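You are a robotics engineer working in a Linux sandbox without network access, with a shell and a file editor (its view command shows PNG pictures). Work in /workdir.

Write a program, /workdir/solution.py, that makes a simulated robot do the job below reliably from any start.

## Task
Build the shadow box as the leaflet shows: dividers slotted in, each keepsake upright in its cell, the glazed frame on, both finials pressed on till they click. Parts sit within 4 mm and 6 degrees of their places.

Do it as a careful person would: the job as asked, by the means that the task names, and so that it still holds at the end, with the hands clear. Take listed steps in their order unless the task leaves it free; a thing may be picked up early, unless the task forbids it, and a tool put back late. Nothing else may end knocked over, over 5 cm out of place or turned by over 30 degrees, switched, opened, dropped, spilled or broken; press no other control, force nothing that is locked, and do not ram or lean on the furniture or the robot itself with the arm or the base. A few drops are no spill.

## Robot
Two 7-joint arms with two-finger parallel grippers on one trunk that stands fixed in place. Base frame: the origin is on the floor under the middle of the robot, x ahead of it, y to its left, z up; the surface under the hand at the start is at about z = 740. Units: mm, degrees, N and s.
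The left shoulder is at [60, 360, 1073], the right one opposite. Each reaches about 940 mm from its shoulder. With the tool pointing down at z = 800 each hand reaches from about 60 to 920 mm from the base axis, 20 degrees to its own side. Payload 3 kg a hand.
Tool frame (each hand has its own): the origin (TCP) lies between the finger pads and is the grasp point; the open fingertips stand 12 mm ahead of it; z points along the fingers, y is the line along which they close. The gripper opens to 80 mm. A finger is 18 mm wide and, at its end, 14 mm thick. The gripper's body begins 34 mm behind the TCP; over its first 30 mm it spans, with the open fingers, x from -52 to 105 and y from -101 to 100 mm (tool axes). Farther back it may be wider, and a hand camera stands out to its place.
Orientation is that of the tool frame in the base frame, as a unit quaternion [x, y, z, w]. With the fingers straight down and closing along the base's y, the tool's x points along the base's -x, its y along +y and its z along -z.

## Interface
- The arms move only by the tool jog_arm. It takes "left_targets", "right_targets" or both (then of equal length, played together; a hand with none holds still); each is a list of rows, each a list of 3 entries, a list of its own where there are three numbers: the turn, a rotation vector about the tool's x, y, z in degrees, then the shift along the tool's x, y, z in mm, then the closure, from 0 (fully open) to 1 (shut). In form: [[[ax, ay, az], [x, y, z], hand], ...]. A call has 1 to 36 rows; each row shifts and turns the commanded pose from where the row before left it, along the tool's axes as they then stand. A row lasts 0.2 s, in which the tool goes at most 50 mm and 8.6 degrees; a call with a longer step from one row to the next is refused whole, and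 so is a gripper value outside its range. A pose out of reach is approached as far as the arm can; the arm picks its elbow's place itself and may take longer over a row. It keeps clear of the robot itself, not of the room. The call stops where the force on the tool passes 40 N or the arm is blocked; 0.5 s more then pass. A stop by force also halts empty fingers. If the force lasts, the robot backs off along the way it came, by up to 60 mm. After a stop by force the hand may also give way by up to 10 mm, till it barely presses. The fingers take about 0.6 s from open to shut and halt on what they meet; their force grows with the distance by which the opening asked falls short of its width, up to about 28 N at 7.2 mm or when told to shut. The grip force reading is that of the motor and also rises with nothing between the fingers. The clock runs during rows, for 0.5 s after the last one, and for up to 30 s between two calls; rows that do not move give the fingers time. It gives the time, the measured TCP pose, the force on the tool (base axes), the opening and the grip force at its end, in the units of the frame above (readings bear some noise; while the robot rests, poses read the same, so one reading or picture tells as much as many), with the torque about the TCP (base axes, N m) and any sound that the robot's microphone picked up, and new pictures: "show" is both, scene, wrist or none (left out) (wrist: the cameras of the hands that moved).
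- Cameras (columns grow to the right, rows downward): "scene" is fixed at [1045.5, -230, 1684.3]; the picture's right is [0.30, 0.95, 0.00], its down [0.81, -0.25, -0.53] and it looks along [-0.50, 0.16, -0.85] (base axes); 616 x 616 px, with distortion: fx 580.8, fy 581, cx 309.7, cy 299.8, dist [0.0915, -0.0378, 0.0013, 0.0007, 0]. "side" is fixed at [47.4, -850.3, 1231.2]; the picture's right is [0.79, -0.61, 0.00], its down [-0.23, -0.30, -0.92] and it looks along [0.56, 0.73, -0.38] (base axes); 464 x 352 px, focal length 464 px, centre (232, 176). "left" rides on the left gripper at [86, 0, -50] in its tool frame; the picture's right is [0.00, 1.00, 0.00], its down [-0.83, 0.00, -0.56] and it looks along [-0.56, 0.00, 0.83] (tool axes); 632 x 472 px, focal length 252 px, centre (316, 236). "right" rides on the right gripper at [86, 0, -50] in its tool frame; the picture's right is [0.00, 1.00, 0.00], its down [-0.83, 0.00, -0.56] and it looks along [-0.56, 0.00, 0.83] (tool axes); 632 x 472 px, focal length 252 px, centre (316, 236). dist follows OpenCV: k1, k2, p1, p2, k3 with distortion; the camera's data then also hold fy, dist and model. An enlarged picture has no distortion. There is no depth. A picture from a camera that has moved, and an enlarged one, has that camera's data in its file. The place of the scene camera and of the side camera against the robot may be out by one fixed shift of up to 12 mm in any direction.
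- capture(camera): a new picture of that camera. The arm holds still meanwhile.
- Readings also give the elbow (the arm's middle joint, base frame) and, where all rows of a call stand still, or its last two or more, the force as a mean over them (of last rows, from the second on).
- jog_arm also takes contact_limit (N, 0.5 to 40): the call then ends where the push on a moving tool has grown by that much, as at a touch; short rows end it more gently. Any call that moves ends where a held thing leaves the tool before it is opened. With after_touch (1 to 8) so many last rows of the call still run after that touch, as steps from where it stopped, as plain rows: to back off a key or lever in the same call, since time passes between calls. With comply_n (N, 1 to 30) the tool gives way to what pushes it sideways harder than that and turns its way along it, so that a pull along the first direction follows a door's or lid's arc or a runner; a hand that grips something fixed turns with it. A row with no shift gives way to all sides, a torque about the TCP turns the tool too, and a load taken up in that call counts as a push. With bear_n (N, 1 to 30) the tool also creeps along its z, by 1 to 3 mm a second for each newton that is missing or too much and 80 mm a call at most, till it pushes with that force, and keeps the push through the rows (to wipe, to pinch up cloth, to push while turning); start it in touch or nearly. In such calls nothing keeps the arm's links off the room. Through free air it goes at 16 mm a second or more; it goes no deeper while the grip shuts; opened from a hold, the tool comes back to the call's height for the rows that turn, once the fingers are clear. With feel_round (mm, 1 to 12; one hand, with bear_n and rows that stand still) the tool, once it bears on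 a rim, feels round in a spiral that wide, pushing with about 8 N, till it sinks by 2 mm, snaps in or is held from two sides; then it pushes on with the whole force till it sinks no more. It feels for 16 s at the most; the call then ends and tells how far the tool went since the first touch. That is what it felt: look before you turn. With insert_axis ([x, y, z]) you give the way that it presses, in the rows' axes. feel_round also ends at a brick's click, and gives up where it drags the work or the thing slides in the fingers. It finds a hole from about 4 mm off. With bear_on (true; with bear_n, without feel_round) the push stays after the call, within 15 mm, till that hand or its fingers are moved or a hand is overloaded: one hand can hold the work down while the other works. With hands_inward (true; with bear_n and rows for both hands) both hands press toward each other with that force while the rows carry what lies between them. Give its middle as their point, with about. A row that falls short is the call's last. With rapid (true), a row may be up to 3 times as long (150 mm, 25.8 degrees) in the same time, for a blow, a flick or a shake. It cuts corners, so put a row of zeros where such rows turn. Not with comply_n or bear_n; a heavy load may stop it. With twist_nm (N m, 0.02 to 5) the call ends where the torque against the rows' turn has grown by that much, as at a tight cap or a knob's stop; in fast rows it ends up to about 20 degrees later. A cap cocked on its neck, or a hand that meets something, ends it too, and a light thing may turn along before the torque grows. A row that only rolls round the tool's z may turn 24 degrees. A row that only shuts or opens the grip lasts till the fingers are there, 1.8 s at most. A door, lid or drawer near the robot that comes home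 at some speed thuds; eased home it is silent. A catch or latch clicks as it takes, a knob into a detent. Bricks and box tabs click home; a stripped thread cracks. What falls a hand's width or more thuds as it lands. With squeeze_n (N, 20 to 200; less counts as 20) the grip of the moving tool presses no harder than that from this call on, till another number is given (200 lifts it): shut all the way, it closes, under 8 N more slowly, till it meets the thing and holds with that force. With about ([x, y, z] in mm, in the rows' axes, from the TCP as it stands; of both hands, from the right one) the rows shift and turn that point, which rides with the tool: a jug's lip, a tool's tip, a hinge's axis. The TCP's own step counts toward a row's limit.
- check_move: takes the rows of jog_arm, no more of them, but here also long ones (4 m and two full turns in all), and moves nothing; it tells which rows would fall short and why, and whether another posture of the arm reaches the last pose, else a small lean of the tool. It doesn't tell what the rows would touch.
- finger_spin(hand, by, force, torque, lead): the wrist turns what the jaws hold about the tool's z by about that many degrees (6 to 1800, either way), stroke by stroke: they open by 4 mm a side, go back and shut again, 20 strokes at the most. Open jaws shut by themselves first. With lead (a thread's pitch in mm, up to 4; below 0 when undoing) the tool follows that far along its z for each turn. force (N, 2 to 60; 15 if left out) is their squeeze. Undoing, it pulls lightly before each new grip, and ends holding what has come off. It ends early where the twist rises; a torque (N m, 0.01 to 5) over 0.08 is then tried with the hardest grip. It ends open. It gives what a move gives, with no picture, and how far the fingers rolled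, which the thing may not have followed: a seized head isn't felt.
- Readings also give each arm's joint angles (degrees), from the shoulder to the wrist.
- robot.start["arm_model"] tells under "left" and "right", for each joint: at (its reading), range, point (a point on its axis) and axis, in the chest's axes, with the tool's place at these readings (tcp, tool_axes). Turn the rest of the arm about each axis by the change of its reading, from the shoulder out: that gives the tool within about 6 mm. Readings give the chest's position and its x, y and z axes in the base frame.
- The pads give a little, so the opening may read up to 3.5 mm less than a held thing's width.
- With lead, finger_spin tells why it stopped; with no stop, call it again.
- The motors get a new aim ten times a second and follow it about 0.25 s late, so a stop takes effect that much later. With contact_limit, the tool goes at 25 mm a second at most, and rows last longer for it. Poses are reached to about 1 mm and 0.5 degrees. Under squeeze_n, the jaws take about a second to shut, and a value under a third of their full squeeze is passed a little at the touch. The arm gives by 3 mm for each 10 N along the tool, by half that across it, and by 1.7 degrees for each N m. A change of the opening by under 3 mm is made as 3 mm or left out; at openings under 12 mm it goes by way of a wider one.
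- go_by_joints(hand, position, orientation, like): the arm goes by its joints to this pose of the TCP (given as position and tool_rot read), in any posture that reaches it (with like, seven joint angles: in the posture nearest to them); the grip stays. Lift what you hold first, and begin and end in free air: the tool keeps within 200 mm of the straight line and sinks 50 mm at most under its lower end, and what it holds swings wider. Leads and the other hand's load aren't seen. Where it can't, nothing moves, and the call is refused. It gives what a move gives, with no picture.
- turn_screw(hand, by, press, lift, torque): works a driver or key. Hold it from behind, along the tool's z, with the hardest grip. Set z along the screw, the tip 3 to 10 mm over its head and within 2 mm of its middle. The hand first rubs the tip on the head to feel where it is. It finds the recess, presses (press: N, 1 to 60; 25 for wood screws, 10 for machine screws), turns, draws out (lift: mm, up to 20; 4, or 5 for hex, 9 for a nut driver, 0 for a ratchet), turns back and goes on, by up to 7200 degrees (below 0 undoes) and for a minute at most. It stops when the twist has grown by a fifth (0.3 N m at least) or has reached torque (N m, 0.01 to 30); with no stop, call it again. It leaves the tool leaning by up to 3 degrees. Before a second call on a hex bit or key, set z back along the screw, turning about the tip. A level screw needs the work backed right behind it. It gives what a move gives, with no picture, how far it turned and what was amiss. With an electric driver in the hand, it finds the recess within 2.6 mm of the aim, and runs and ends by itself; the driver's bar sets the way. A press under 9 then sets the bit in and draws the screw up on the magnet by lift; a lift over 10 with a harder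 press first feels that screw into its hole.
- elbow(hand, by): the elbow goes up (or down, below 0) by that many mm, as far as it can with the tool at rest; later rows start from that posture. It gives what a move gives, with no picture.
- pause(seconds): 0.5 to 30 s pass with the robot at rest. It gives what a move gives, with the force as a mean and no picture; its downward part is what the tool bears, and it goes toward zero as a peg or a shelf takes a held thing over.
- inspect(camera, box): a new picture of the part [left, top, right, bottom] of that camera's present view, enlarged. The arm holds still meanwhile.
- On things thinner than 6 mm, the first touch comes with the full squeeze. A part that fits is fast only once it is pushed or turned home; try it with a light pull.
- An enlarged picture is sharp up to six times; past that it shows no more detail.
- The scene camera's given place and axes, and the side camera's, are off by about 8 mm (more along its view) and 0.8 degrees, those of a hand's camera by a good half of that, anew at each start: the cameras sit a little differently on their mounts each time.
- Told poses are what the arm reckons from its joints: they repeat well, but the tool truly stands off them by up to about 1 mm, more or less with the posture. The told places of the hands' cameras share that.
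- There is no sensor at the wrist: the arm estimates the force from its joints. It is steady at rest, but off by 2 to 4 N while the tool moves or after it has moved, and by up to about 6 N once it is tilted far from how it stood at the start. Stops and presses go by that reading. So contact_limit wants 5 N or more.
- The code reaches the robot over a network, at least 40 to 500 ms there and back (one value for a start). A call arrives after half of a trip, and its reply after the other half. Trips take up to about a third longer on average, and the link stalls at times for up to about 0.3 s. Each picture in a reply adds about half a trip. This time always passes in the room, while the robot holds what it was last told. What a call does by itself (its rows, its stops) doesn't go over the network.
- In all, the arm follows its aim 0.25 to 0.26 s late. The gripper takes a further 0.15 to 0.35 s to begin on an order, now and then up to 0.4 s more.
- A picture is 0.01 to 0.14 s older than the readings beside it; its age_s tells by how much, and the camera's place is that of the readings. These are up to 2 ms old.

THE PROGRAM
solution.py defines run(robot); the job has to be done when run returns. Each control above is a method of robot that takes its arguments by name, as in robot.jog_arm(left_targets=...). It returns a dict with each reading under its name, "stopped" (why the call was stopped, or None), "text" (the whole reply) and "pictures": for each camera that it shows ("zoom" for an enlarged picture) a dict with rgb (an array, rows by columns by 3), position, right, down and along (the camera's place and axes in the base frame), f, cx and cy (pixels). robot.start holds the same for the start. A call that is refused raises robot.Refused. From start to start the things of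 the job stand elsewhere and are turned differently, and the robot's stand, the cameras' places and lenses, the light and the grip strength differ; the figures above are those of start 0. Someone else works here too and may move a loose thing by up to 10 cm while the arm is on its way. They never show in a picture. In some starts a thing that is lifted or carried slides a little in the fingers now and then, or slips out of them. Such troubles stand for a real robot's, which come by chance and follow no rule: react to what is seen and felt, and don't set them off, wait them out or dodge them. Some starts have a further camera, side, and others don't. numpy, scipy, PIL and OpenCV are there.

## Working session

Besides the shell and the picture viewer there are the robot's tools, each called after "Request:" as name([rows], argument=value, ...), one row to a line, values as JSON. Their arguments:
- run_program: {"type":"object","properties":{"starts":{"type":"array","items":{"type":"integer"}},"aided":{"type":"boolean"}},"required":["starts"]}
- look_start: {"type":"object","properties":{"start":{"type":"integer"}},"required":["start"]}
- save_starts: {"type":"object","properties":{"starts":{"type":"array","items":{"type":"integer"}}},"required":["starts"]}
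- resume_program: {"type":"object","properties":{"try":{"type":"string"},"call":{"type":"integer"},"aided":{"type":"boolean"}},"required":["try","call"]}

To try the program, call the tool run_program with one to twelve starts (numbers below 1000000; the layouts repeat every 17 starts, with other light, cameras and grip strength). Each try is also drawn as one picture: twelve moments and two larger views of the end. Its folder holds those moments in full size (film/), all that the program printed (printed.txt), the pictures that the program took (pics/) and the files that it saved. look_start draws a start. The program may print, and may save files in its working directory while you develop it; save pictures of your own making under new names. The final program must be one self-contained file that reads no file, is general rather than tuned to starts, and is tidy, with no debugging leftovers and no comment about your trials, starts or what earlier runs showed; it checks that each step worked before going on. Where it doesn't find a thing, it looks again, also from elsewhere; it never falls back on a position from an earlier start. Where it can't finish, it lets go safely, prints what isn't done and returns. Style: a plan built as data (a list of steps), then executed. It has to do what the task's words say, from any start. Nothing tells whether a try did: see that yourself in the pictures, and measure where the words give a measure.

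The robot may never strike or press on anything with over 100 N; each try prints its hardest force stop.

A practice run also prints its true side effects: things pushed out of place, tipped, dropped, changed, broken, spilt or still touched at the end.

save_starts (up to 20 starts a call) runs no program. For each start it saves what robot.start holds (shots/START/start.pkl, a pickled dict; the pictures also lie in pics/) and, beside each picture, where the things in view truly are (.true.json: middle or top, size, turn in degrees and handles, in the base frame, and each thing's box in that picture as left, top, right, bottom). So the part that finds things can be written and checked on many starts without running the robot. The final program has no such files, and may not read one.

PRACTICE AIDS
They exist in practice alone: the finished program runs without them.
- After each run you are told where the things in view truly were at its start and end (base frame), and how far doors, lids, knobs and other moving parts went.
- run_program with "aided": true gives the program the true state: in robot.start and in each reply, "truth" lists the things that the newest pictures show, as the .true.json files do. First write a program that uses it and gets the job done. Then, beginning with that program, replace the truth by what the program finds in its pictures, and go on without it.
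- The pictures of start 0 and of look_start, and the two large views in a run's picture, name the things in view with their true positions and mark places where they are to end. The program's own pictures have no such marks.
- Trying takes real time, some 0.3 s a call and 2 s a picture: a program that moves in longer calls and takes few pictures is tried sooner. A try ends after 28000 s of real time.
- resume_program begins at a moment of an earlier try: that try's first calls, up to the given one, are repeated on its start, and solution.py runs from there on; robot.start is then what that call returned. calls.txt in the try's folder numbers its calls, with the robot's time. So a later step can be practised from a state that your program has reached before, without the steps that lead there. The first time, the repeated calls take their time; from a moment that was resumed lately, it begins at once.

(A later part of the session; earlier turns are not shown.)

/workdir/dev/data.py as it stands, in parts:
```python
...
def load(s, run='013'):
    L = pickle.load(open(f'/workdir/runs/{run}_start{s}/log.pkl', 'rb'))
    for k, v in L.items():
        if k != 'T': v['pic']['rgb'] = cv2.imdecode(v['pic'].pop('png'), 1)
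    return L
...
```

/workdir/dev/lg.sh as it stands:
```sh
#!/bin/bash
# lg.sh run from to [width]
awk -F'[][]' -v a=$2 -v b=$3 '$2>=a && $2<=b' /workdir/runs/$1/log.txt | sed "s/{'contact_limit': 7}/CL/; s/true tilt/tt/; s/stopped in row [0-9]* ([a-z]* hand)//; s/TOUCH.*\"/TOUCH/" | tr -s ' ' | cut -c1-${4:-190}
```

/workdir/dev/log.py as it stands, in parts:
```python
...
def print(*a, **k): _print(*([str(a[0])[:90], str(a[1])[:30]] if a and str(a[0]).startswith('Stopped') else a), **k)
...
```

Request:
run_program(starts=[219,223,226,228], aided=true)

```text
start 219: the program ran to its end; ended at 1432 s after 803 calls; force stops 0; side effects: none; picture: runs/065_start219/film.png
truly, at the start (base frame, mm): shadow box case middle [750.0, -50.0, 774.0], turned -90.0 degrees; long teal divider middle [744.0, 220.0, 766.0], turned -90.0 degrees; short yellow divider middle [812.0, 220.0, 766.0], turned -90.0 degrees; long teal divider middle [778.0, 220.0, 766.0], turned -90.0 degrees; short yellow divider middle [846.0, 220.0, 766.0], turned -90.0 degrees; red cotton reel middle [595.0, 133.0, 760.0], turned -78.0 degrees; white watch face middle [594.0, 308.0, 753.0], turned -47.0 degrees; tiny green ink bottle middle [522.0, 113.0, 756.0], turned 82.0 degrees; orange toadstool middle [580.0, 248.0, 761.0], turned -15.0 degrees; pink cast rose middle [605.0, 80.0, 757.0], turned -5.0 degrees; blue thimble middle [630.0, 249.0, 759.0], turned -50.0 degrees; gold cog middle [565.0, 4.0, 754.0], turned 45.0 degrees; purple china knob middle [522.0, -300.0, 755.0], turned -83.0 degrees; small brown nest middle [677.0, 302.0, 760.0], turned -86.0 degrees; glazed gold frame middle [741.0, -386.0, 754.0], turned -102.0 degrees; black finial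 middle [751.0, -186.0, 756.0], turned -179.0 degrees
truly, at the end (base frame, mm): shadow box case middle [749.0, -46.0, 774.0], turned -89.0 degrees; long teal divider middle [711.0, -46.0, 767.0], turned -89.0 degrees; short yellow divider middle [740.0, -80.0, 767.0], turned 1.0 degrees; long teal divider middle [769.0, -45.0, 767.0], turned -89.0 degrees; short yellow divider middle [740.0, -12.0, 767.0], turned 1.0 degrees; red cotton reel middle [796.0, 21.0, 766.0], turned -77.0 degrees; white watch face middle [799.0, -44.0, 759.0], turned -47.0 degrees; tiny green ink bottle middle [798.0, -110.0, 766.0], turned 82.0 degrees; orange toadstool middle [738.0, 21.0, 767.0], turned -50.0 degrees; pink cast rose middle [740.0, -46.0, 763.0], turned -40.0 degrees; blue thimble middle [740.0, -111.0, 765.0], turned -63.0 degrees; gold cog middle [681.0, 19.0, 760.0], turned 46.0 degrees; purple china knob middle [680.0, -47.0, 765.0], turned -111.0 degrees; small brown nest middle [682.0, -112.0, 766.0], turned -85.0 degrees; glazed gold frame middle [739.0, -46.0, 788.0], turned -89.0 degrees; black finial middle [741.0, -149.0, 803.0], turned 94.0 degrees
1402s cpu 116s n 803 FINAL

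start 223: the program ran to its end; ended at 3019 s after 2190 calls; force stops 0; side effects: none; picture: runs/065_start223/film.png
truly, at the start (base frame, mm): shadow box case middle [599.0, 0.0, 774.0], turned -90.0 degrees; long teal divider middle [594.0, 270.0, 766.0], turned -90.0 degrees; short yellow divider middle [662.0, 270.0, 766.0], turned -90.0 degrees; long teal divider middle [628.0, 270.0, 766.0], turned -90.0 degrees; short yellow divider middle [696.0, 270.0, 766.0], turned -90.0 degrees; red cotton reel middle [404.0, -351.0, 760.0], turned -147.0 degrees; white watch face middle [506.0, 202.0, 753.0], turned 19.0 degrees; tiny green ink bottle middle [416.0, -81.0, 760.0], turned 164.0 degrees; orange toadstool middle [456.0, 298.0, 761.0], turned -46.0 degrees; pink cast rose middle [375.0, 9.0, 753.0], turned 77.0 degrees; blue thimble middle [372.0, 206.0, 751.0], turned -144.0 degrees; gold cog middle [440.0, 70.0, 754.0], turned -90.0 degrees; purple china knob middle [468.0, -182.0, 759.0], turned -120.0 degrees; small brown nest middle [373.0, 139.0, 756.0], turned -34.0 degrees; glazed gold frame middle [610.0, -275.0, 754.0], turned -90.0 degrees; black finial middle [437.0, -275.0, 756.0], turned 143.0 degrees
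truly, at the end (base frame, mm): shadow box case middle [603.0, 0.0, 781.0], turned -89.0 degrees; long teal divider middle [565.0, -1.0, 777.0], turned -89.0 degrees; short yellow divider middle [594.0, -34.0, 775.0], turned 1.0 degrees; long teal divider middle [622.0, 1.0, 773.0], turned -89.0 degrees; short yellow divider middle [593.0, 33.0, 775.0], turned 1.0 degrees; red cotton reel middle [650.0, 67.0, 770.0], turned -144.0 degrees; white watch face middle [650.0, 1.0, 763.0], turned 20.0 degrees; tiny green ink bottle middle [652.0, -64.0, 770.0], turned 167.0 degrees; orange toadstool middle [593.0, 66.0, 775.0], turned -80.0 degrees; pink cast rose middle [593.0, -1.0, 770.0], turned 42.0 degrees; blue thimble middle [595.0, -66.0, 772.0], turned -178.0 degrees; gold cog middle [530.0, 62.0, 754.0], turned -88.0 degrees; purple china knob middle [536.0, -3.0, 777.0], turned -155.0 degrees; small brown nest middle [537.0, -69.0, 778.0], turned -32.0 degrees; glazed gold frame middle [595.0, -1.0, 796.0], turned -88.0 degrees; black finial middle [593.0, 103.0, 812.0], turned 147.0 degrees
Stopped: the glazed frame was not found. Not done: press on the finial at (-103, 
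2873s cpu 491s n 2190 FINAL long d[-0.5  0.7  5.5]t4 long d[ 0.5 -0.3  9.5]t4 short [-0.1 -0.8  7.5]t4 short [0.1 0.2 7.5]t4 ink bo[-0.6  1.1  3.5]t4 watch [-1.5  0.2  3.5]t4 cotton[-0.3  0.2  3.5]t4 thimbl[0.3 0.2 7. ]t4 rose[-0.5 -0.8  7.2]t4 toadst[0.7 0.2 8. ]t4 nest[ 0.3 -1.8 12. ]t4 china [ 0.5 -1.8 11.5]t4 cog[-4.4 -2.8 -6. ]t0 glazed[ 1.5 -0.

start 226: the program ran to its end; ended at 1483 s after 870 calls; force stops 0; side effects: none; picture: runs/065_start226/film.png
truly, at the start (base frame, mm): shadow box case middle [500.0, -50.0, 774.0], turned -90.0 degrees; long teal divider middle [494.0, 220.0, 766.0], turned -90.0 degrees; short yellow divider middle [562.0, 220.0, 766.0], turned -90.0 degrees; long teal divider middle [528.0, 220.0, 766.0], turned -90.0 degrees; short yellow divider middle [596.0, 220.0, 766.0], turned -90.0 degrees; red cotton reel middle [355.0, 113.0, 760.0], turned 80.0 degrees; white watch face middle [318.0, -64.0, 753.0], turned 73.0 degrees; tiny green ink bottle middle [288.0, 88.0, 760.0], turned -112.0 degrees; orange toadstool middle [454.0, 322.0, 761.0], turned 59.0 degrees; pink cast rose middle [278.0, -152.0, 754.0], turned 103.0 degrees; blue thimble middle [366.0, 316.0, 759.0], turned 175.0 degrees; gold cog middle [305.0, -309.0, 754.0], turned 174.0 degrees; purple china knob middle [315.0, 255.0, 759.0], turned 65.0 degrees; small brown nest middle [300.0, 175.0, 760.0], turned -56.0 degrees; glazed gold frame middle [510.0, -325.0, 754.0], turned -90.0 degrees; black finial middle [277.0, 30.0, 748.0], turned -25.0 degrees
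truly, at the end (base frame, mm): shadow box case middle [497.0, -49.0, 774.0], turned -89.0 degrees; long teal divider middle [459.0, -49.0, 767.0], turned -89.0 degrees; short yellow divider middle [489.0, -82.0, 767.0], turned 1.0 degrees; long teal divider middle [517.0, -48.0, 767.0], turned -89.0 degrees; short yellow divider middle [487.0, -15.0, 767.0], turned 1.0 degrees; red cotton reel middle [545.0, 19.0, 766.0], turned 76.0 degrees; white watch face middle [546.0, -45.0, 759.0], turned 75.0 degrees; tiny green ink bottle middle [547.0, -113.0, 766.0], turned -107.0 degrees; orange toadstool middle [486.0, 16.0, 767.0], turned 26.0 degrees; pink cast rose middle [487.0, -49.0, 763.0], turned 70.0 degrees; blue thimble middle [490.0, -113.0, 765.0], turned 132.0 degrees; gold cog middle [428.0, 16.0, 760.0], turned 15.0 degrees; purple china knob middle [429.0, -49.0, 765.0], turned 30.0 degrees; small brown nest middle [431.0, -117.0, 766.0], turned -54.0 degrees; glazed gold frame middle [487.0, -48.0, 788.0], turned -89.0 degrees; black finial middle [486.0, 54.0, 803.0], turned -23.0 degrees
1523s cpu 129s n 870 FINAL watch [ 0.5  3.2 -0.5]t0 thimbl[1.3 2.2 0. ]t0; 711:finial has been moved

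start 228: the program ran to its end; ended at 1870 s after 988 calls; force stops 0; side effects: none; picture: runs/065_start228/film.png
truly, at the start (base frame, mm): shadow box case middle [600.0, 0.0, 774.0], turned -90.0 degrees; long teal divider middle [594.0, 270.0, 766.0], turned -90.0 degrees; short yellow divider middle [662.0, 270.0, 766.0], turned -90.0 degrees; long teal divider middle [628.0, 270.0, 766.0], turned -90.0 degrees; short yellow divider middle [696.0, 270.0, 766.0], turned -90.0 degrees; red cotton reel middle [370.0, 57.0, 756.0], turned -87.0 degrees; white watch face middle [380.0, 293.0, 752.0], turned 73.0 degrees; tiny green ink bottle middle [418.0, 224.0, 760.0], turned -128.0 degrees; orange toadstool middle [433.0, 172.0, 761.0], turned 165.0 degrees; pink cast rose middle [386.0, -335.0, 757.0], turned 98.0 degrees; blue thimble middle [581.0, 446.0, 749.0], turned -1.0 degrees; gold cog middle [646.0, -167.0, 754.0], turned 123.0 degrees; purple china knob middle [510.0, -146.0, 759.0], turned -110.0 degrees; small brown nest middle [523.0, 155.0, 760.0], turned -88.0 degrees; glazed gold frame middle [649.0, -356.0, 754.0], turned -158.0 degrees; black finial middle [427.0, -181.0, 756.0], turned -141.0 degrees
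truly, at the end (base frame, mm): shadow box case middle [568.0, 9.0, 774.0], turned -90.0 degrees; long teal divider middle [587.0, 9.0, 767.0], turned -90.0 degrees; short yellow divider middle [558.0, -24.0, 767.0], turned 0.0 degrees; long teal divider middle [530.0, 9.0, 767.0], turned -90.0 degrees; short yellow divider middle [559.0, 42.0, 767.0], turned 0.0 degrees; red cotton reel middle [615.0, 76.0, 766.0], turned -87.0 degrees; white watch face middle [614.0, 8.0, 759.0], turned 108.0 degrees; tiny green ink bottle middle [615.0, -57.0, 766.0], turned -130.0 degrees; orange toadstool middle [558.0, 76.0, 767.0], turned 129.0 degrees; pink cast rose middle [557.0, 10.0, 763.0], turned 68.0 degrees; blue thimble middle [557.0, -57.0, 765.0], turned 75.0 degrees; gold cog middle [500.0, 75.0, 760.0], turned 124.0 degrees; purple china knob middle [499.0, 10.0, 765.0], turned -166.0 degrees; small brown nest middle [499.0, -58.0, 766.0], turned -85.0 degrees; glazed gold frame middle [559.0, 10.0, 788.0], turned -90.0 degrees; black finial middle [558.0, 112.0, 803.0], turned -137.0 degrees
2081s cpu 261s n 988 FINAL watch [-2.5 -1.  -0.5]t0; 84:case has been moved; 418:aside thimble; 427:thimble has been moved; 448:aside thimble; 674:stopped in row 6 (right hand): held thin; 705:aside china knob
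```

```bash
cd /workdir; cp final_063.py solution.py; grep -n "STEP\|SETBACK\|ASIDE\|SLIDE\|UNWIND" runs/065_start223/log.txt | cut -c1-170 | head -90
```

```text
23:[64] STEP 0 slot in the long divider at (0, 29)
51:[105] STEP 1 slot in the long divider at (0, -29)
79:[148] STEP 2 slot in the short divider at (33, 0)
109:[192] STEP 3 slot in the short divider at (-33, 0)
123:[210]   SETBACK the fingers met something on their way to the short divider
158:[263] STEP 4 stand in the ink bottle at (66, 58)
179:[309] STEP 5 stand in the watch face at (0, 58)
200:[350] STEP 6 stand in the cotton reel at (-66, 58)
221:[395] STEP 7 stand in the thimble at (66, 0)
242:[442] STEP 8 stand in the rose at (0, 0)
264:[489] STEP 9 stand in the toadstool at (-66, 0)
285:[531] STEP 10 stand in the nest at (66, -58)
307:[578] STEP 11 stand in the china knob at (0, -58)
317:[597]   SETBACK the china knob has been moved
346:[660]   SLIDE china knob [ 1.1 -2.3  0.3]
356:[683] STEP 12 stand in the cog at (-66, -58)
389:[726] STEP 13 lay on the glazed frame at (0, 0)
423:[764] STEP 14 press on the finial at (103, 0)
445:[807] STEP 15 press on the finial at (-103, 0)
485:[964]   SETBACK the glazed frame was not found
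513:[1092]   SETBACK the glazed frame was not found
548:[1227]   SETBACK the glazed frame was not found
583:[1362]   SETBACK the glazed frame was not found
621:[1500]   SETBACK the glazed frame was not found
641:[1580]   SETBACK the right hand fell short
676:[1714]   SETBACK the glazed frame was not found
709:[1847]   SETBACK the glazed frame was not found
725:[1911]   SETBACK the left hand fell short
764:[2050]   SETBACK the glazed frame was not found
796:[2182]   SETBACK the glazed frame was not found
797:[2184]   SETBACK the glazed frame was not found
```

View /workdir/runs/065_start223/film.png

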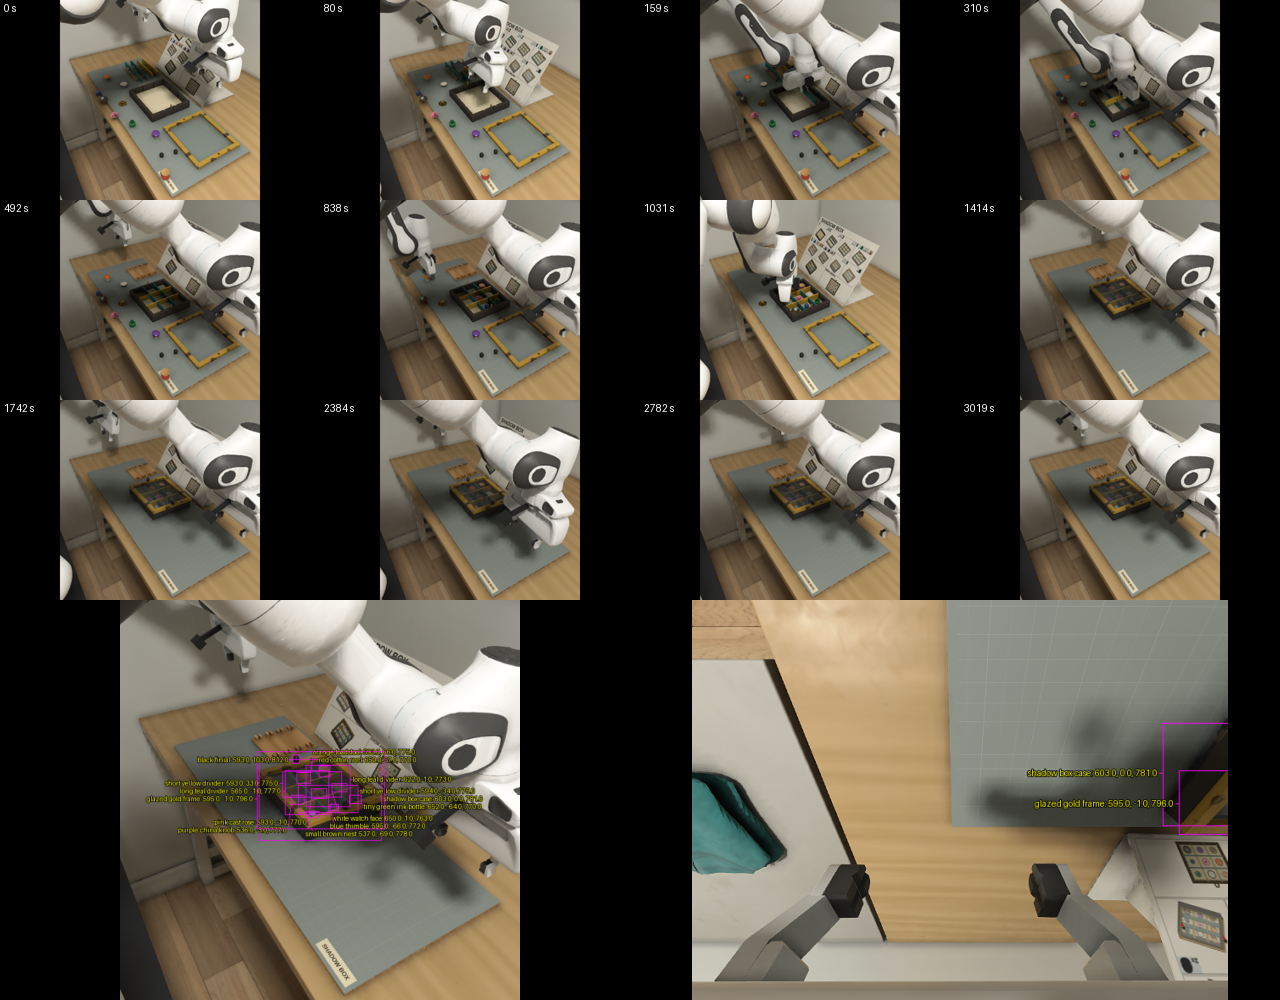

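```bash
cd /workdir; dev/lg.sh 065_start223 683 870 230
```

```text
[683] round china knob [679, 681, 683] shift [-0.1 -0.7 -0.1] tilt 2 like [2.5 2.8 2.5] ERR [0.7 0.2 0.4] tt 0 yaw -156.0
[683] examined china knob [534.8 -1.9 753.6] yaw 0.0 tilt 0.0 ERR [0.8 0.1 0.1] tt 0 yaw -156.0
[683] misplacement [1.4 0.4]
[683] STEP 12 stand in the cog at (-66, -58)
[690] round cog [686, 688, 690] shift [ 0.2 0.6 -1.4] tilt 5 like [2.5 2.5 2.4] ERR [ 0.3 0.4 -1.4] tt 0 yaw -90.0
[690] examined cog [440.4 70.7 746.9] yaw 0.0 tilt 0.0 ERR [ 0.4 0.7 -1.1] tt 0 yaw -90.0
[690] misplacement [92. 7.1]
[690] misplacement [92. 7.1]
[696] edges case [694, 696] shift [-0. -0.1 -0. ] -0.03 tilt 0.0 q 0.61 ERR [ 0.2 -0.4 0.5] tt 0 yaw -89.0
[696] edges case [694, 696] shift [ 0.1 -0.1 -0. ] -0.02 tilt 0.0 q 0.66 ERR [ 0.3 -0.4 0.5] tt 0 yaw -89.0
[696] transfer left cost 0.1 open 29.8 drop 0 grip [ 0. 0. 18.] pick [440.4 70.7 764.9] [0. 0. 0. 0.] put [532.2 65.1 772. ] [ 0. -0. 0. 1.4]
[698] align [-0.1 0.2 -0. ] [-0.11, 0.11, 0.0, -0.23] aim [0. 0. 0.]
[699] shift_of cog [-0.1 -0.4]
[700] jog left CL [440.6, 70.6, 764.8] F [-1.5, -0.2, -0.4] w 29.9 []
[702] picked w 15.2 short [ 0.2 0. -0.1]
[704] edges case [704] shift [ 0.4 0.7 -0.4] -0.01 tilt 0.0 q 0.69 ERR [0.6 0.3 0.1] tt 0 yaw -89.0
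[706] align [-0. -0. -0.1] [-0.23, 0.11, 0.0, -0.08] aim [0. 0. 0.]
[707] jog left CL [532.1, 64.9, 770.7] F [-0.3, 1.1, 0.7] w 15.2 []
[714] edges case [712, 714] shift [ 0.6 0.1 -0. ] -0.02 tilt 0.0 q 0.55 ERR [ 0.8 -0.3 0.5] tt 0 yaw -89.0
[714] edges case [712, 714] shift [ 0.6 0.1 -0. ] -0.02 tilt 0.0 q 0.55 ERR [ 0.8 -0.3 0.5] tt 0 yaw -89.0
[714] examined case [592.3 0.5 748. ] yaw -88.7 tilt 0.0 ERR [ 0.8 -0.3 0.5] tt 0 yaw -89.0
[721] round cog [717, 719, 721] shift [ 0.3 0.1 -0.3] tilt 2 like [2.2 2.2 2.3] ERR [ 1.1 -0.1 -1.5] tt 0 yaw -88.0
[721] examined cog [532.4 64.9 752.2] yaw 0.0 tilt 0.0 ERR [ 1.4 -0.1 -1.8] tt 0 yaw -88.0
[721] misplacement [0.5 1.8]
[726] edges case [724, 726] shift [ 0.2 0. -0. ] 0.03 tilt 0.0 q 0.55 ERR [ 1. -0.2 0.5] tt 0 yaw -89.0
[726] edges case [724, 726] shift [ 0.2 0. -0. ] 0.03 tilt 0.0 q 0.55 ERR [ 1. -0.2 0.5] tt 0 yaw -89.0
[726] examined case [592.5 0.5 748. ] yaw -88.6 tilt 0.0 ERR [ 1. -0.2 0.5] tt 0 yaw -89.0
[726] shift_of ink bottle [-0.2 0.5]
[726] shift_of watch face [-0.5 -0.5]
[726] shift_of cotton reel [ 0.5 -0.1]
[726] shift_of thimble [0.5 0. ]
[726] shift_of rose [ 0. -0.3]
[726] shift_of toadstool [0.5 0.7]
[726] shift_of nest [-0.2 -1. ]
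[726] shift_of china knob [ 0.1 -1.9]
[726] shift_of cog [-1.1 -0.9]
[726] STEP 13 lay on the glazed frame at (0, 0)
[733] edges glazed frame [731, 733] shift [ 0.4 -2.8 -0. ] 0.47 tilt 0.0 q 0.70 ERR [ 0.5 0. -0.2] tt 0 yaw -90.0
[733] edges glazed frame [731, 733] shift [ 0.4 -2.8 -0. ] 0.47 tilt 0.0 q 0.70 ERR [ 0.5 0. -0.2] tt 0 yaw -90.0
[733] edges glazed frame [731, 733] shift [ 0.3 -3. -0.2] 0.45 tilt 0.3 q 0.75 ERR [ 0.5 -0.2 -0.4] tt 0 yaw -90.0
[733] edges glazed frame [731, 733] shift [-0.1 -0.2 -0.2] -0.02 tilt 0.3 q 0.75 ERR [ 0.5 -0.2 -0.4] tt 0 yaw -90.0
[733] examined glazed frame [ 610.5 -275. 748. ] yaw 90.5 tilt 0.0 ERR [ 0.5 0. -0.2] tt 0 yaw -90.0
[733] misplacement [277.7 34. ]
[739] edges case [737, 739] shift [-0.4 -0.3 0. ] 0.05 tilt 0.0 q 0.68 ERR [ 0.6 -0.5 0.5] tt 0 yaw -89.0
[739] edges case [737, 739] shift [-0.4 -0.3 0. ] 0.05 tilt 0.0 q 0.68 ERR [ 0.6 -0.5 0.5] tt 0 yaw -89.0
[739] transfer right cost 14.6 open 30.6 drop 0 grip [103. 0. 16.8] pick [ 611.4 -378. 764.8] [ 0. -0. 0. 0.5] put [ 594.9 -102.4 798.8] [ 0. 0. -0. 1.4]
[743] align [-0.2 -0.1 -0.1] [0.0, -0.11, 0.0, -0.24] aim [0. 0. 0.]
[744] edges glazed frame [744] shift [-0.7 -0.1 0. ] -0.03 tilt 0.0 q 0.88 ERR [-0.2 -0.1 -0.2] tt 0 yaw -90.0
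[745] jog right CL [611.4, -378.0, 764.3] F [-1.1, 2.6, 0.4] w 30.4 []
[747] picked w 15.6 short [ 0. -0.8 -0.4]
[751] align [ 0.2 -0.3 -0. ] [-0.12, 0.23, 0.0, -0.14] aim [0. 0. 0.]
[752] jog right CL [594.2, -102.9, 798.0] F [-1.1, 3.1, 2.7] w 15.6 []
[759] edges glazed frame [757, 759] shift [-0.5 -0.2 0. ] 0.44 tilt 0.0 q 0.69 ERR [ 0.2 -0.1 -0.2] tt 0 yaw -89.0
[759] edges glazed frame [757, 759] shift [-0.5 -0.2 0. ] 0.44 tilt 0.0 q 0.69 ERR [ 0.2 -0.1 -0.2] tt 0 yaw -89.0
[759] edges glazed frame [757, 759] shift [-0.5 -0.3 0.3] 0.44 tilt 0.3 q 0.73 ERR [ 0.1 -0.2 -0.1] tt 0 yaw -89.0
[759] edges glazed frame [757, 759] shift [-0. -0.1 0.1] -0.01 tilt 0.3 q 0.73 ERR [ 0.1 -0.2 -0.1] tt 0 yaw -89.0
[759] examined glazed frame [592.2 -0.1 782. ] yaw -88.3 tilt 0.0 ERR [ 0.2 -0.1 -0.2] tt 0 yaw -89.0
[759] misplacement [1.1 0. ]
[764] edges glazed frame [762, 764] shift [-0.1 -0.1 0. ] -0.00 tilt 0.0 q 0.69 ERR [ 0. -0.1 -0.2] tt 0 yaw -89.0
[764] edges glazed frame [762, 764] shift [-0.1 -0.1 0. ] -0.01 tilt 0.0 q 0.69 ERR [ 0. -0.2 -0.2] tt 0 yaw -89.0
[764] examined glazed frame [592. -0.1 782. ] yaw -88.3 tilt 0.0 ERR [ 0. -0.1 -0.2] tt 0 yaw -89.0
[764] shift_of ink bottle [0.1 0.3]
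[764] shift_of watch face [-0.2 -0.5]
[764] shift_of cotton reel [ 1.4 -0.1]
[764] shift_of thimble [0.7 0. ]
[764] shift_of rose [ 0.7 -0.3]
[764] shift_of toadstool [1.4 0.9]
[764] shift_of nest [ 0.2 -0.3]
[764] shift_of china knob [ 0.8 -1.1]
[764] shift_of cog [-0. -0.2]
[764] STEP 14 press on the finial at (103, 0)
[775] round finial [767, 769, 771, 775] shift [-1.5 -2.3 -0.1] tilt 5 like [2.5 2.6 2.7 2.5] ERR [ 51.6 -13.5 0.4] tt 0 yaw 143.0
[775] settle 4 [ 488.6 -288.3 748. ] yaw 0.0 tilt 0.0 up ratio 0.98
[775] examined finial [ 488.6 -288.3 748. ] yaw 0.0 tilt 0.0 ERR [ 51.6 -13.3 0.5] tt 0 yaw 143.0
[775] misplacement [213.6 46.5]
[781] edges glazed frame [779, 781] shift [ 0.3 0.1 -0. ] 0.02 tilt 0.0 q 0.73 ERR [ 0.3 -0.1 -0.2] tt 0 yaw -89.0
[781] edges glazed frame [779, 781] shift [ 0.3 0.1 -0. ] 0.02 tilt 0.0 q 0.73 ERR [ 0.3 -0.1 -0.2] tt 0 yaw -89.0
[781] transfer right cost 0.9 open 29 drop 0 grip [ 0. 0. 15.5] pick [ 488.6 -288.3 763.5] [0. 0. 0. 0.] put [ 595.1 -103.1 810. ] [ 0. -0. 0. 1.7]
[784] align [-0.3 -0.3 -0.1] [0.0, 0.11, -0.0, 0.0] aim [0. 0. 0.]
[785] shift_of finial [ 0.2 -0.7]
[786] jog right CL [488.5, -288.1, 763.6] F [-1.7, 2.9, 1.4] w 28.8 []
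[788] picked w 13.3 short [-0.1 0. 0.1]
[790] edges glazed frame [790] shift [-1. -0.2 0.1] 0.01 tilt 0.0 q 0.96 ERR [-0.6 -0.3 -0.1] tt 0 yaw -89.0
[792] align [ 0. 0.3 -0. ] [0.23, 0.12, -0.0, -0.11] aim [0. 0. 0.]
[793] jog right CL [594.2, -102.8, 809.7] F [-1.8, 2.5, -1.1] w 13.3 ['heard: snap', ": TOUCH]
[800] edges glazed frame [798, 800] shift [ 0.4 -0.5 0. ] 0.24 tilt 0.0 q 0.72 ERR [ 0.7 -0.6 -0.2] tt 0 yaw -88.0
[800] edges glazed frame [798, 800] shift [ 0.4 -0.5 0. ] 0.24 tilt 0.0 q 0.72 ERR [ 0.7 -0.6 -0.2] tt 0 yaw -88.0
[800] examined glazed frame [592.7 -0.6 782. ] yaw -88.0 tilt 0.0 ERR [ 0.7 -0.6 -0.2] tt 0 yaw -88.0
[807] round finial [803, 805, 807] shift [ 0.7 -0. -0.3] tilt 4 like [2.5 2.2 1.8] ERR [157.9 172.2 46.3] tt 0 yaw 143.0
[807] settle 3 [ 595.1 -102.7 793.8] yaw 0.0 tilt 0.0 up ratio 0.976
[807] examined finial [ 595.1 -102.7 793.8] yaw 0.0 tilt 0.0 ERR [158.1 172.3 46.3] tt 0 yaw 143.0
[807] misplacement [1.5 0.7]
[807] STEP 15 press on the finial at (-103, 0)
[816] round finial [810, 812, 814, 816] shift [-0.4 -2.4 -0.4] tilt 5 like [2.5 2.6 2.7 2.6] ERR [0.8 0.4 0.1] tt 0 yaw 143.0
[816] settle 4 [ 437.6 -274.5 748. ] yaw 0.0 tilt 0.0 up ratio 0.981
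[816] examined finial [ 437.8 -274.4 747.7] yaw 0.0 tilt 0.0 ERR [0.8 0.6 0.2] tt 0 yaw 143.0
[816] misplacement [406. 46.8]
[822] edges glazed frame [820, 822] shift [ 0. 0.1 -0. ] 0.02 tilt 0.0 q 0.70 ERR [ 0.7 -0.5 -0.2] tt 0 yaw -88.0
[822] edges glazed frame [820, 822] shift [ 0. 0.1 -0. ] 0.02 tilt 0.0 q 0.70 ERR [ 0.7 -0.5 -0.2] tt 0 yaw -88.0
[822] transfer right cost 3.2 open 29 drop 0 grip [ 0. 0. 15.5] pick [ 437.8 -274.4 763.2] [0. 0. 0. 0.] put [589.2 102.3 810. ] [ 0. -0. 0. 2.]
[827] align [-0.1 0. 0.2] [-0.23, 0.23, 0.0, -0.34] aim [0. 0. 0.]
[828] shift_of finial [ 0.2 -0.3]
[829] jog right CL [437.8, -274.7, 764.2] F [-0.7, 3.7, 0.5] w 29.0 []
[831] picked w 13.8 short [0. 0. 0.5]
[833] edges glazed frame [833] shift [1. 0.1 0. ] -0.05 tilt 0.0 q 0.92 ERR [ 1.7 -0.4 -0.2] tt 0 yaw -88.0
[838] align [-0.3 -0.1 0.4] [-0.12, 0.34, 0.0, -0.14] aim [0. 0. 0.]
[839] jog right CL [590.0, 102.7, 810.8] F [-0.6, 3.6, 1.7] w 13.8 [": TOUCH]
[846] edges glazed frame [844, 846] shift [ 0.6 -1.5 0. ] 0.50 tilt 0.0 q 0.28 ERR [-1.6 -1. -8.2] tt 4 yaw -88.0
[846] edges glazed frame [844, 846] shift [ 0.6 -1.5 0. ] 0.51 tilt 0.0 q 0.28 ERR [-1.7 -1.1 -8.2] tt 4 yaw -88.0
[851] assign glazed frame True [594.1 -0.2 782. ] yaw -87.0 tilt 0.0
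[856] edges glazed frame [854, 856] shift [ 2.3 -1. 0. ] -1.11 tilt 0.0 q 0.39 ERR [ 1.4 -0.1 -8.2] tt 4 yaw -88.0
[856] edges glazed frame [854, 856] shift [ 2.3 -1. 0. ] -1.11 tilt 0.0 q 0.39 ERR [ 1.4 -0.1 -8.2] tt 4 yaw -88.0
[856] assign glazed frame True [590.1 67.8 782. ] yaw -87.0 tilt 0.0
[861] edges glazed frame [859, 861] shift [ 2.1 -0.4 0. ] 1.30 tilt 0.0 q 0.16 ERR [-2.8 68.4 -8.2] tt 4 yaw -88.0
[861] edges glazed frame [859, 861] shift [3.7 7.8 0. ] -0.82 tilt 0.0 q 0.26 ERR [-1.2 76.6 -8.2] tt 4 yaw -88.0
```

```bash
cd /workdir; python - <<'E'
import pickle, numpy as np
L=pickle.load(open('runs/065_start223/log.pkl','rb'))
last=None
for v in L['views']:
    if 690<v['n']<900 and v['truth']:
        T={t['name']:t for t in v['truth']}
        row=[(k[:12],T[k]['centre'],T[k]['tilt']) for k in T if 'cog' in k or 'case' in k]
        print(v['n'],row)
E
```

```text
694 [('shadow box c', [601.0, 1.0, 774.0], 0), ('gold cog', [440.0, 70.0, 754.0], 0)]
696 [('shadow box c', [601.0, 1.0, 774.0], 0), ('gold cog', [440.0, 70.0, 754.0], 0)]
699 [('shadow box c', [601.0, 1.0, 774.0], 0), ('gold cog', [440.0, 70.0, 754.0], 0)]
704 [('shadow box c', [601.0, 1.0, 774.0], 0), ('gold cog', [532.0, 65.0, 817.0], 0)]
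712 [('shadow box c', [601.0, 1.0, 774.0], 0), ('gold cog', [531.0, 65.0, 760.0], 0)]
714 [('shadow box c', [601.0, 1.0, 774.0], 0), ('gold cog', [531.0, 65.0, 760.0], 0)]
717 [('shadow box c', [601.0, 1.0, 774.0], 0), ('gold cog', [531.0, 65.0, 760.0], 0)]
719 [('shadow box c', [601.0, 1.0, 774.0], 0), ('gold cog', [531.0, 65.0, 760.0], 0)]
721 [('shadow box c', [601.0, 1.0, 774.0], 0), ('gold cog', [531.0, 65.0, 760.0], 0)]
724 [('shadow box c', [601.0, 1.0, 774.0], 0), ('gold cog', [531.0, 65.0, 760.0], 0)]
726 [('shadow box c', [601.0, 1.0, 774.0], 0), ('gold cog', [531.0, 65.0, 760.0], 0)]
731 [('shadow box c', [601.0, 1.0, 774.0], 0), ('gold cog', [531.0, 65.0, 760.0], 0)]
733 [('shadow box c', [601.0, 1.0, 774.0], 0), ('gold cog', [531.0, 65.0, 760.0], 0)]
737 [('shadow box c', [601.0, 1.0, 774.0], 0), ('gold cog', [531.0, 65.0, 760.0], 0)]
739 [('shadow box c', [601.0, 1.0, 774.0], 0), ('gold cog', [531.0, 65.0, 760.0], 0)]
744 [('shadow box c', [601.0, 1.0, 774.0], 0), ('gold cog', [531.0, 65.0, 760.0], 0)]
757 [('shadow box c', [601.0, 1.0, 774.0], 0), ('gold cog', [531.0, 65.0, 760.0], 0)]
759 [('shadow box c', [601.0, 1.0, 774.0], 0), ('gold cog', [531.0, 65.0, 760.0], 0)]
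762 [('shadow box c', [601.0, 1.0, 774.0], 0), ('gold cog', [531.0, 65.0, 760.0], 0)]
764 [('shadow box c', [601.0, 1.0, 774.0], 0), ('gold cog', [531.0, 65.0, 760.0], 0)]
767 [('shadow box c', [601.0, 1.0, 774.0], 0), ('gold cog', [531.0, 65.0, 760.0], 0)]
769 [('shadow box c', [601.0, 1.0, 774.0], 0), ('gold cog', [531.0, 65.0, 760.0], 0)]
771 [('shadow box c', [601.0, 1.0, 774.0], 0), ('gold cog', [531.0, 65.0, 760.0], 0)]
775 [('shadow box c', [601.0, 1.0, 774.0], 0), ('gold cog', [531.0, 65.0, 760.0], 0)]
779 [('shadow box c', [601.0, 1.0, 774.0], 0), ('gold cog', [531.0, 65.0, 760.0], 0)]
781 [('shadow box c', [601.0, 1.0, 774.0], 0), ('gold cog', [531.0, 65.0, 760.0], 0)]
785 [('shadow box c', [601.0, 1.0, 774.0], 0), ('gold cog', [531.0, 65.0, 760.0], 0)]
790 [('shadow box c', [601.0, 1.0, 774.0], 0), ('gold cog', [531.0, 65.0, 760.0], 0)]
798 [('shadow box c', [602.0, 0.0, 774.0], 0), ('gold cog', [532.0, 64.0, 760.0], 0)]
800 [('shadow box c', [602.0, 0.0, 774.0], 0), ('gold cog', [532.0, 64.0, 760.0], 0)]
803 [('shadow box c', [602.0, 0.0, 774.0], 0), ('gold cog', [532.0, 64.0, 760.0], 0)]
805 [('shadow box c', [602.0, 0.0, 774.0], 0), ('gold cog', [532.0, 64.0, 760.0], 0)]
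807 [('shadow box c', [602.0, 0.0, 774.0], 0), ('gold cog', [532.0, 64.0, 760.0], 0)]
810 [('shadow box c', [602.0, 0.0, 774.0], 0), ('gold cog', [532.0, 64.0, 760.0], 0)]
812 [('shadow box c', [602.0, 0.0, 774.0], 0), ('gold cog', [532.0, 64.0, 760.0], 0)]
814 [('shadow box c', [602.0, 0.0, 774.0], 0), ('gold cog', [532.0, 64.0, 760.0], 0)]
816 [('shadow box c', [602.0, 0.0, 774.0], 0), ('gold cog', [532.0, 64.0, 760.0], 0)]
820 [('shadow box c', [602.0, 0.0, 774.0], 0), ('gold cog', [532.0, 64.0, 760.0], 0)]
822 [('shadow box c', [602.0, 0.0, 774.0], 0), ('gold cog', [532.0, 64.0, 760.0], 0)]
828 [('shadow box c', [602.0, 0.0, 774.0], 0), ('gold cog', [532.0, 64.0, 760.0], 0)]
833 [('shadow box c', [602.0, 0.0, 774.0], 0), ('gold cog', [532.0, 64.0, 760.0], 0)]
844 [('shadow box c', [603.0, 0.0, 781.0], 4), ('gold cog', [530.0, 62.0, 754.0], 0)]
846 [('shadow box c', [603.0, 0.0, 781.0], 4), ('gold cog', [530.0, 62.0, 754.0], 0)]
849 [('shadow box c', [603.0, 0.0, 781.0], 4), ('gold cog', [530.0, 62.0, 754.0], 0)]
851 [('shadow box c', [603.0, 0.0, 781.0], 4), ('gold cog', [530.0, 62.0, 754.0], 0)]
854 [('shadow box c', [603.0, 0.0, 781.0], 4), ('gold cog', [530.0, 62.0, 754.0], 0)]
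856 [('shadow box c', [603.0, 0.0, 781.0], 4), ('gold cog', [530.0, 62.0, 754.0], 0)]
859 [('shadow box c', [603.0, 0.0, 781.0], 4), ('gold cog', [530.0, 62.0, 754.0], 0)]
861 [('shadow box c', [603.0, 0.0, 781.0], 4), ('gold cog', [530.0, 62.0, 754.0], 0)]
865 [('shadow box c', [603.0, 0.0, 781.0], 4), ('gold cog', [530.0, 62.0, 754.0], 0)]
868 [('shadow box c', [603.0, 0.0, 781.0], 4), ('gold cog', [530.0, 62.0, 754.0], 0)]
871 [('shadow box c', [603.0, 0.0, 781.0], 4), ('gold cog', [530.0, 62.0, 754.0], 0)]
874 [('shadow box c', [603.0, 0.0, 781.0], 4), ('gold cog', [530.0, 62.0, 754.0], 0)]
879 [('shadow box c', [603.0, 0.0, 781.0], 4), ('gold cog', [530.0, 62.0, 754.0], 0)]
882 [('shadow box c', [603.0, 0.0, 781.0], 4), ('gold cog', [530.0, 62.0, 754.0], 0)]
885 [('shadow box c', [603.0, 0.0, 781.0], 4), ('gold cog', [530.0, 62.0, 754.0], 0)]
888 [('shadow box c', [603.0, 0.0, 781.0], 4), ('gold cog', [530.0, 62.0, 754.0], 0)]
891 [('shadow box c', [603.0, 0.0, 781.0], 4), ('gold cog', [530.0, 62.0, 754.0], 0)]
893 [('shadow box c', [603.0, 0.0, 781.0], 4), ('gold cog', [530.0, 62.0, 754.0], 0)]
896 [('shadow box c', [603.0, 0.0, 781.0], 4), ('gold cog', [530.0, 62.0, 754.0], 0)]
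898 [('shadow box c', [603.0, 0.0, 781.0], 4), ('gold cog', [530.0, 62.0, 754.0], 0)]
```

```bash
cd /workdir; grep -n "^\[8[34][0-9]\]" runs/065_start223/log.txt | cut -c1-420; sed -n 828,846p runs/065_start223/calls.txt; grep -n "FINIAL\b" final_063.py | head -30; sed -n '/^FINIAL/,/^$/p' final_063.py; ls runs/*/log.pkl | cut -d/ -f2 | cut -c1-3 | uniq -c | tr '\n' ' '
```

```text
456:[831]   picked w 13.8 short [0.  0.  0.5]
457:[833]     edges glazed frame [833] shift [1.  0.1 0. ] -0.05 tilt 0.0 q 0.92 ERR [ 1.7 -0.4 -0.2] true tilt 0 yaw -88.0
458:[838]     align [-0.3 -0.1  0.4] [-0.12, 0.34, 0.0, -0.14] aim [0. 0. 0.]
459:[839]       jog right {'contact_limit': 7} [590.0, 102.7, 810.8] F [-0.6, 3.6, 1.7] w 13.8 ["stopped in row 4 (right hand): TOUCH row's line, as far along as the tool got"]
460:[846]     edges glazed frame [844, 846] shift [ 0.6 -1.5  0. ] 0.50 tilt 0.0 q 0.28 ERR [-1.6 -1.  -8.2] true tilt 4 yaw -88.0
461:[846]     edges glazed frame [844, 846] shift [ 0.6 -1.5  0. ] 0.51 tilt 0.0 q 0.28 ERR [-1.7 -1.1 -8.2] true tilt 4 yaw -88.0
828 1291.0 s inspect
829 1293.3 s jog_arm
830 1294.9 s jog_arm
831 1296.0 s jog_arm
832 1300.6 s jog_arm
833 1300.7 s capture
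834 1301.5 s jog_arm
835 1303.1 s jog_arm
836 1304.4 s jog_arm
837 1305.8 s jog_arm
838 1307.2 s jog_arm
839 1308.9 s jog_arm
840 1310.1 s jog_arm
841 1311.8 s jog_arm
842 1311.9 s check_move
843 1315.1 s jog_arm
844 1315.1 s inspect
845 1317.6 s jog_arm
846 1317.6 s inspect
310:FINIAL = Round('finial', (3.5, 14), (5, 14), [(BLACKER_THAN_SHADE, 7, 7), (BLACK, 7, 7)],
351:    Step('press_on', FINIAL, 103, 0, 46.5),
352:    Step('press_on', FINIAL, -103, 0, 46.5),
1489:            loose_finial = kind is FINIAL and thing.middle[2] < MAT_Z + 40
1541:        if kind is FINIAL or thing.astray:
1543:            if kind is FINIAL or evidence(patches, settled) > 0.96 * evidence(patches, pose):
1552:            if evidence(patches, tipped) > (1 if kind is FINIAL else 0.92) * evidence(patches, pose):
1562:        levels = [z for z in grounds if -7 < middle[2] - kind.middle[2] - z < (7 if kind is FINIAL else 11)]
1910:        slack = 12 if isinstance(kind, Round) and kind is not FINIAL else 5
1912:        self.align(arm, put.shifted(Z * {FRAME: 22, FINIAL: 11}.get(kind, 31 - drop)))
FINIAL = Round('finial', (3.5, 14), (5, 14), [(BLACKER_THAN_SHADE, 7, 7), (BLACK, 7, 7)],
               [(BLACK, [(7.5, 0), (7.5, 8), (6, 13), (2, 17)])])

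     11 013       1 015       1 016       1 017       1 018      12 019      12 020       1 023       1 024      12 025       1 026       1 031       1 032       1 033       1 034      10 035       1 039       1 040       1 041       8 042      12 043       1 047       1 048      12 049       1 050       1 056       1 057       1 058       1 059       1 060       1 061      10 062       4 065 
```

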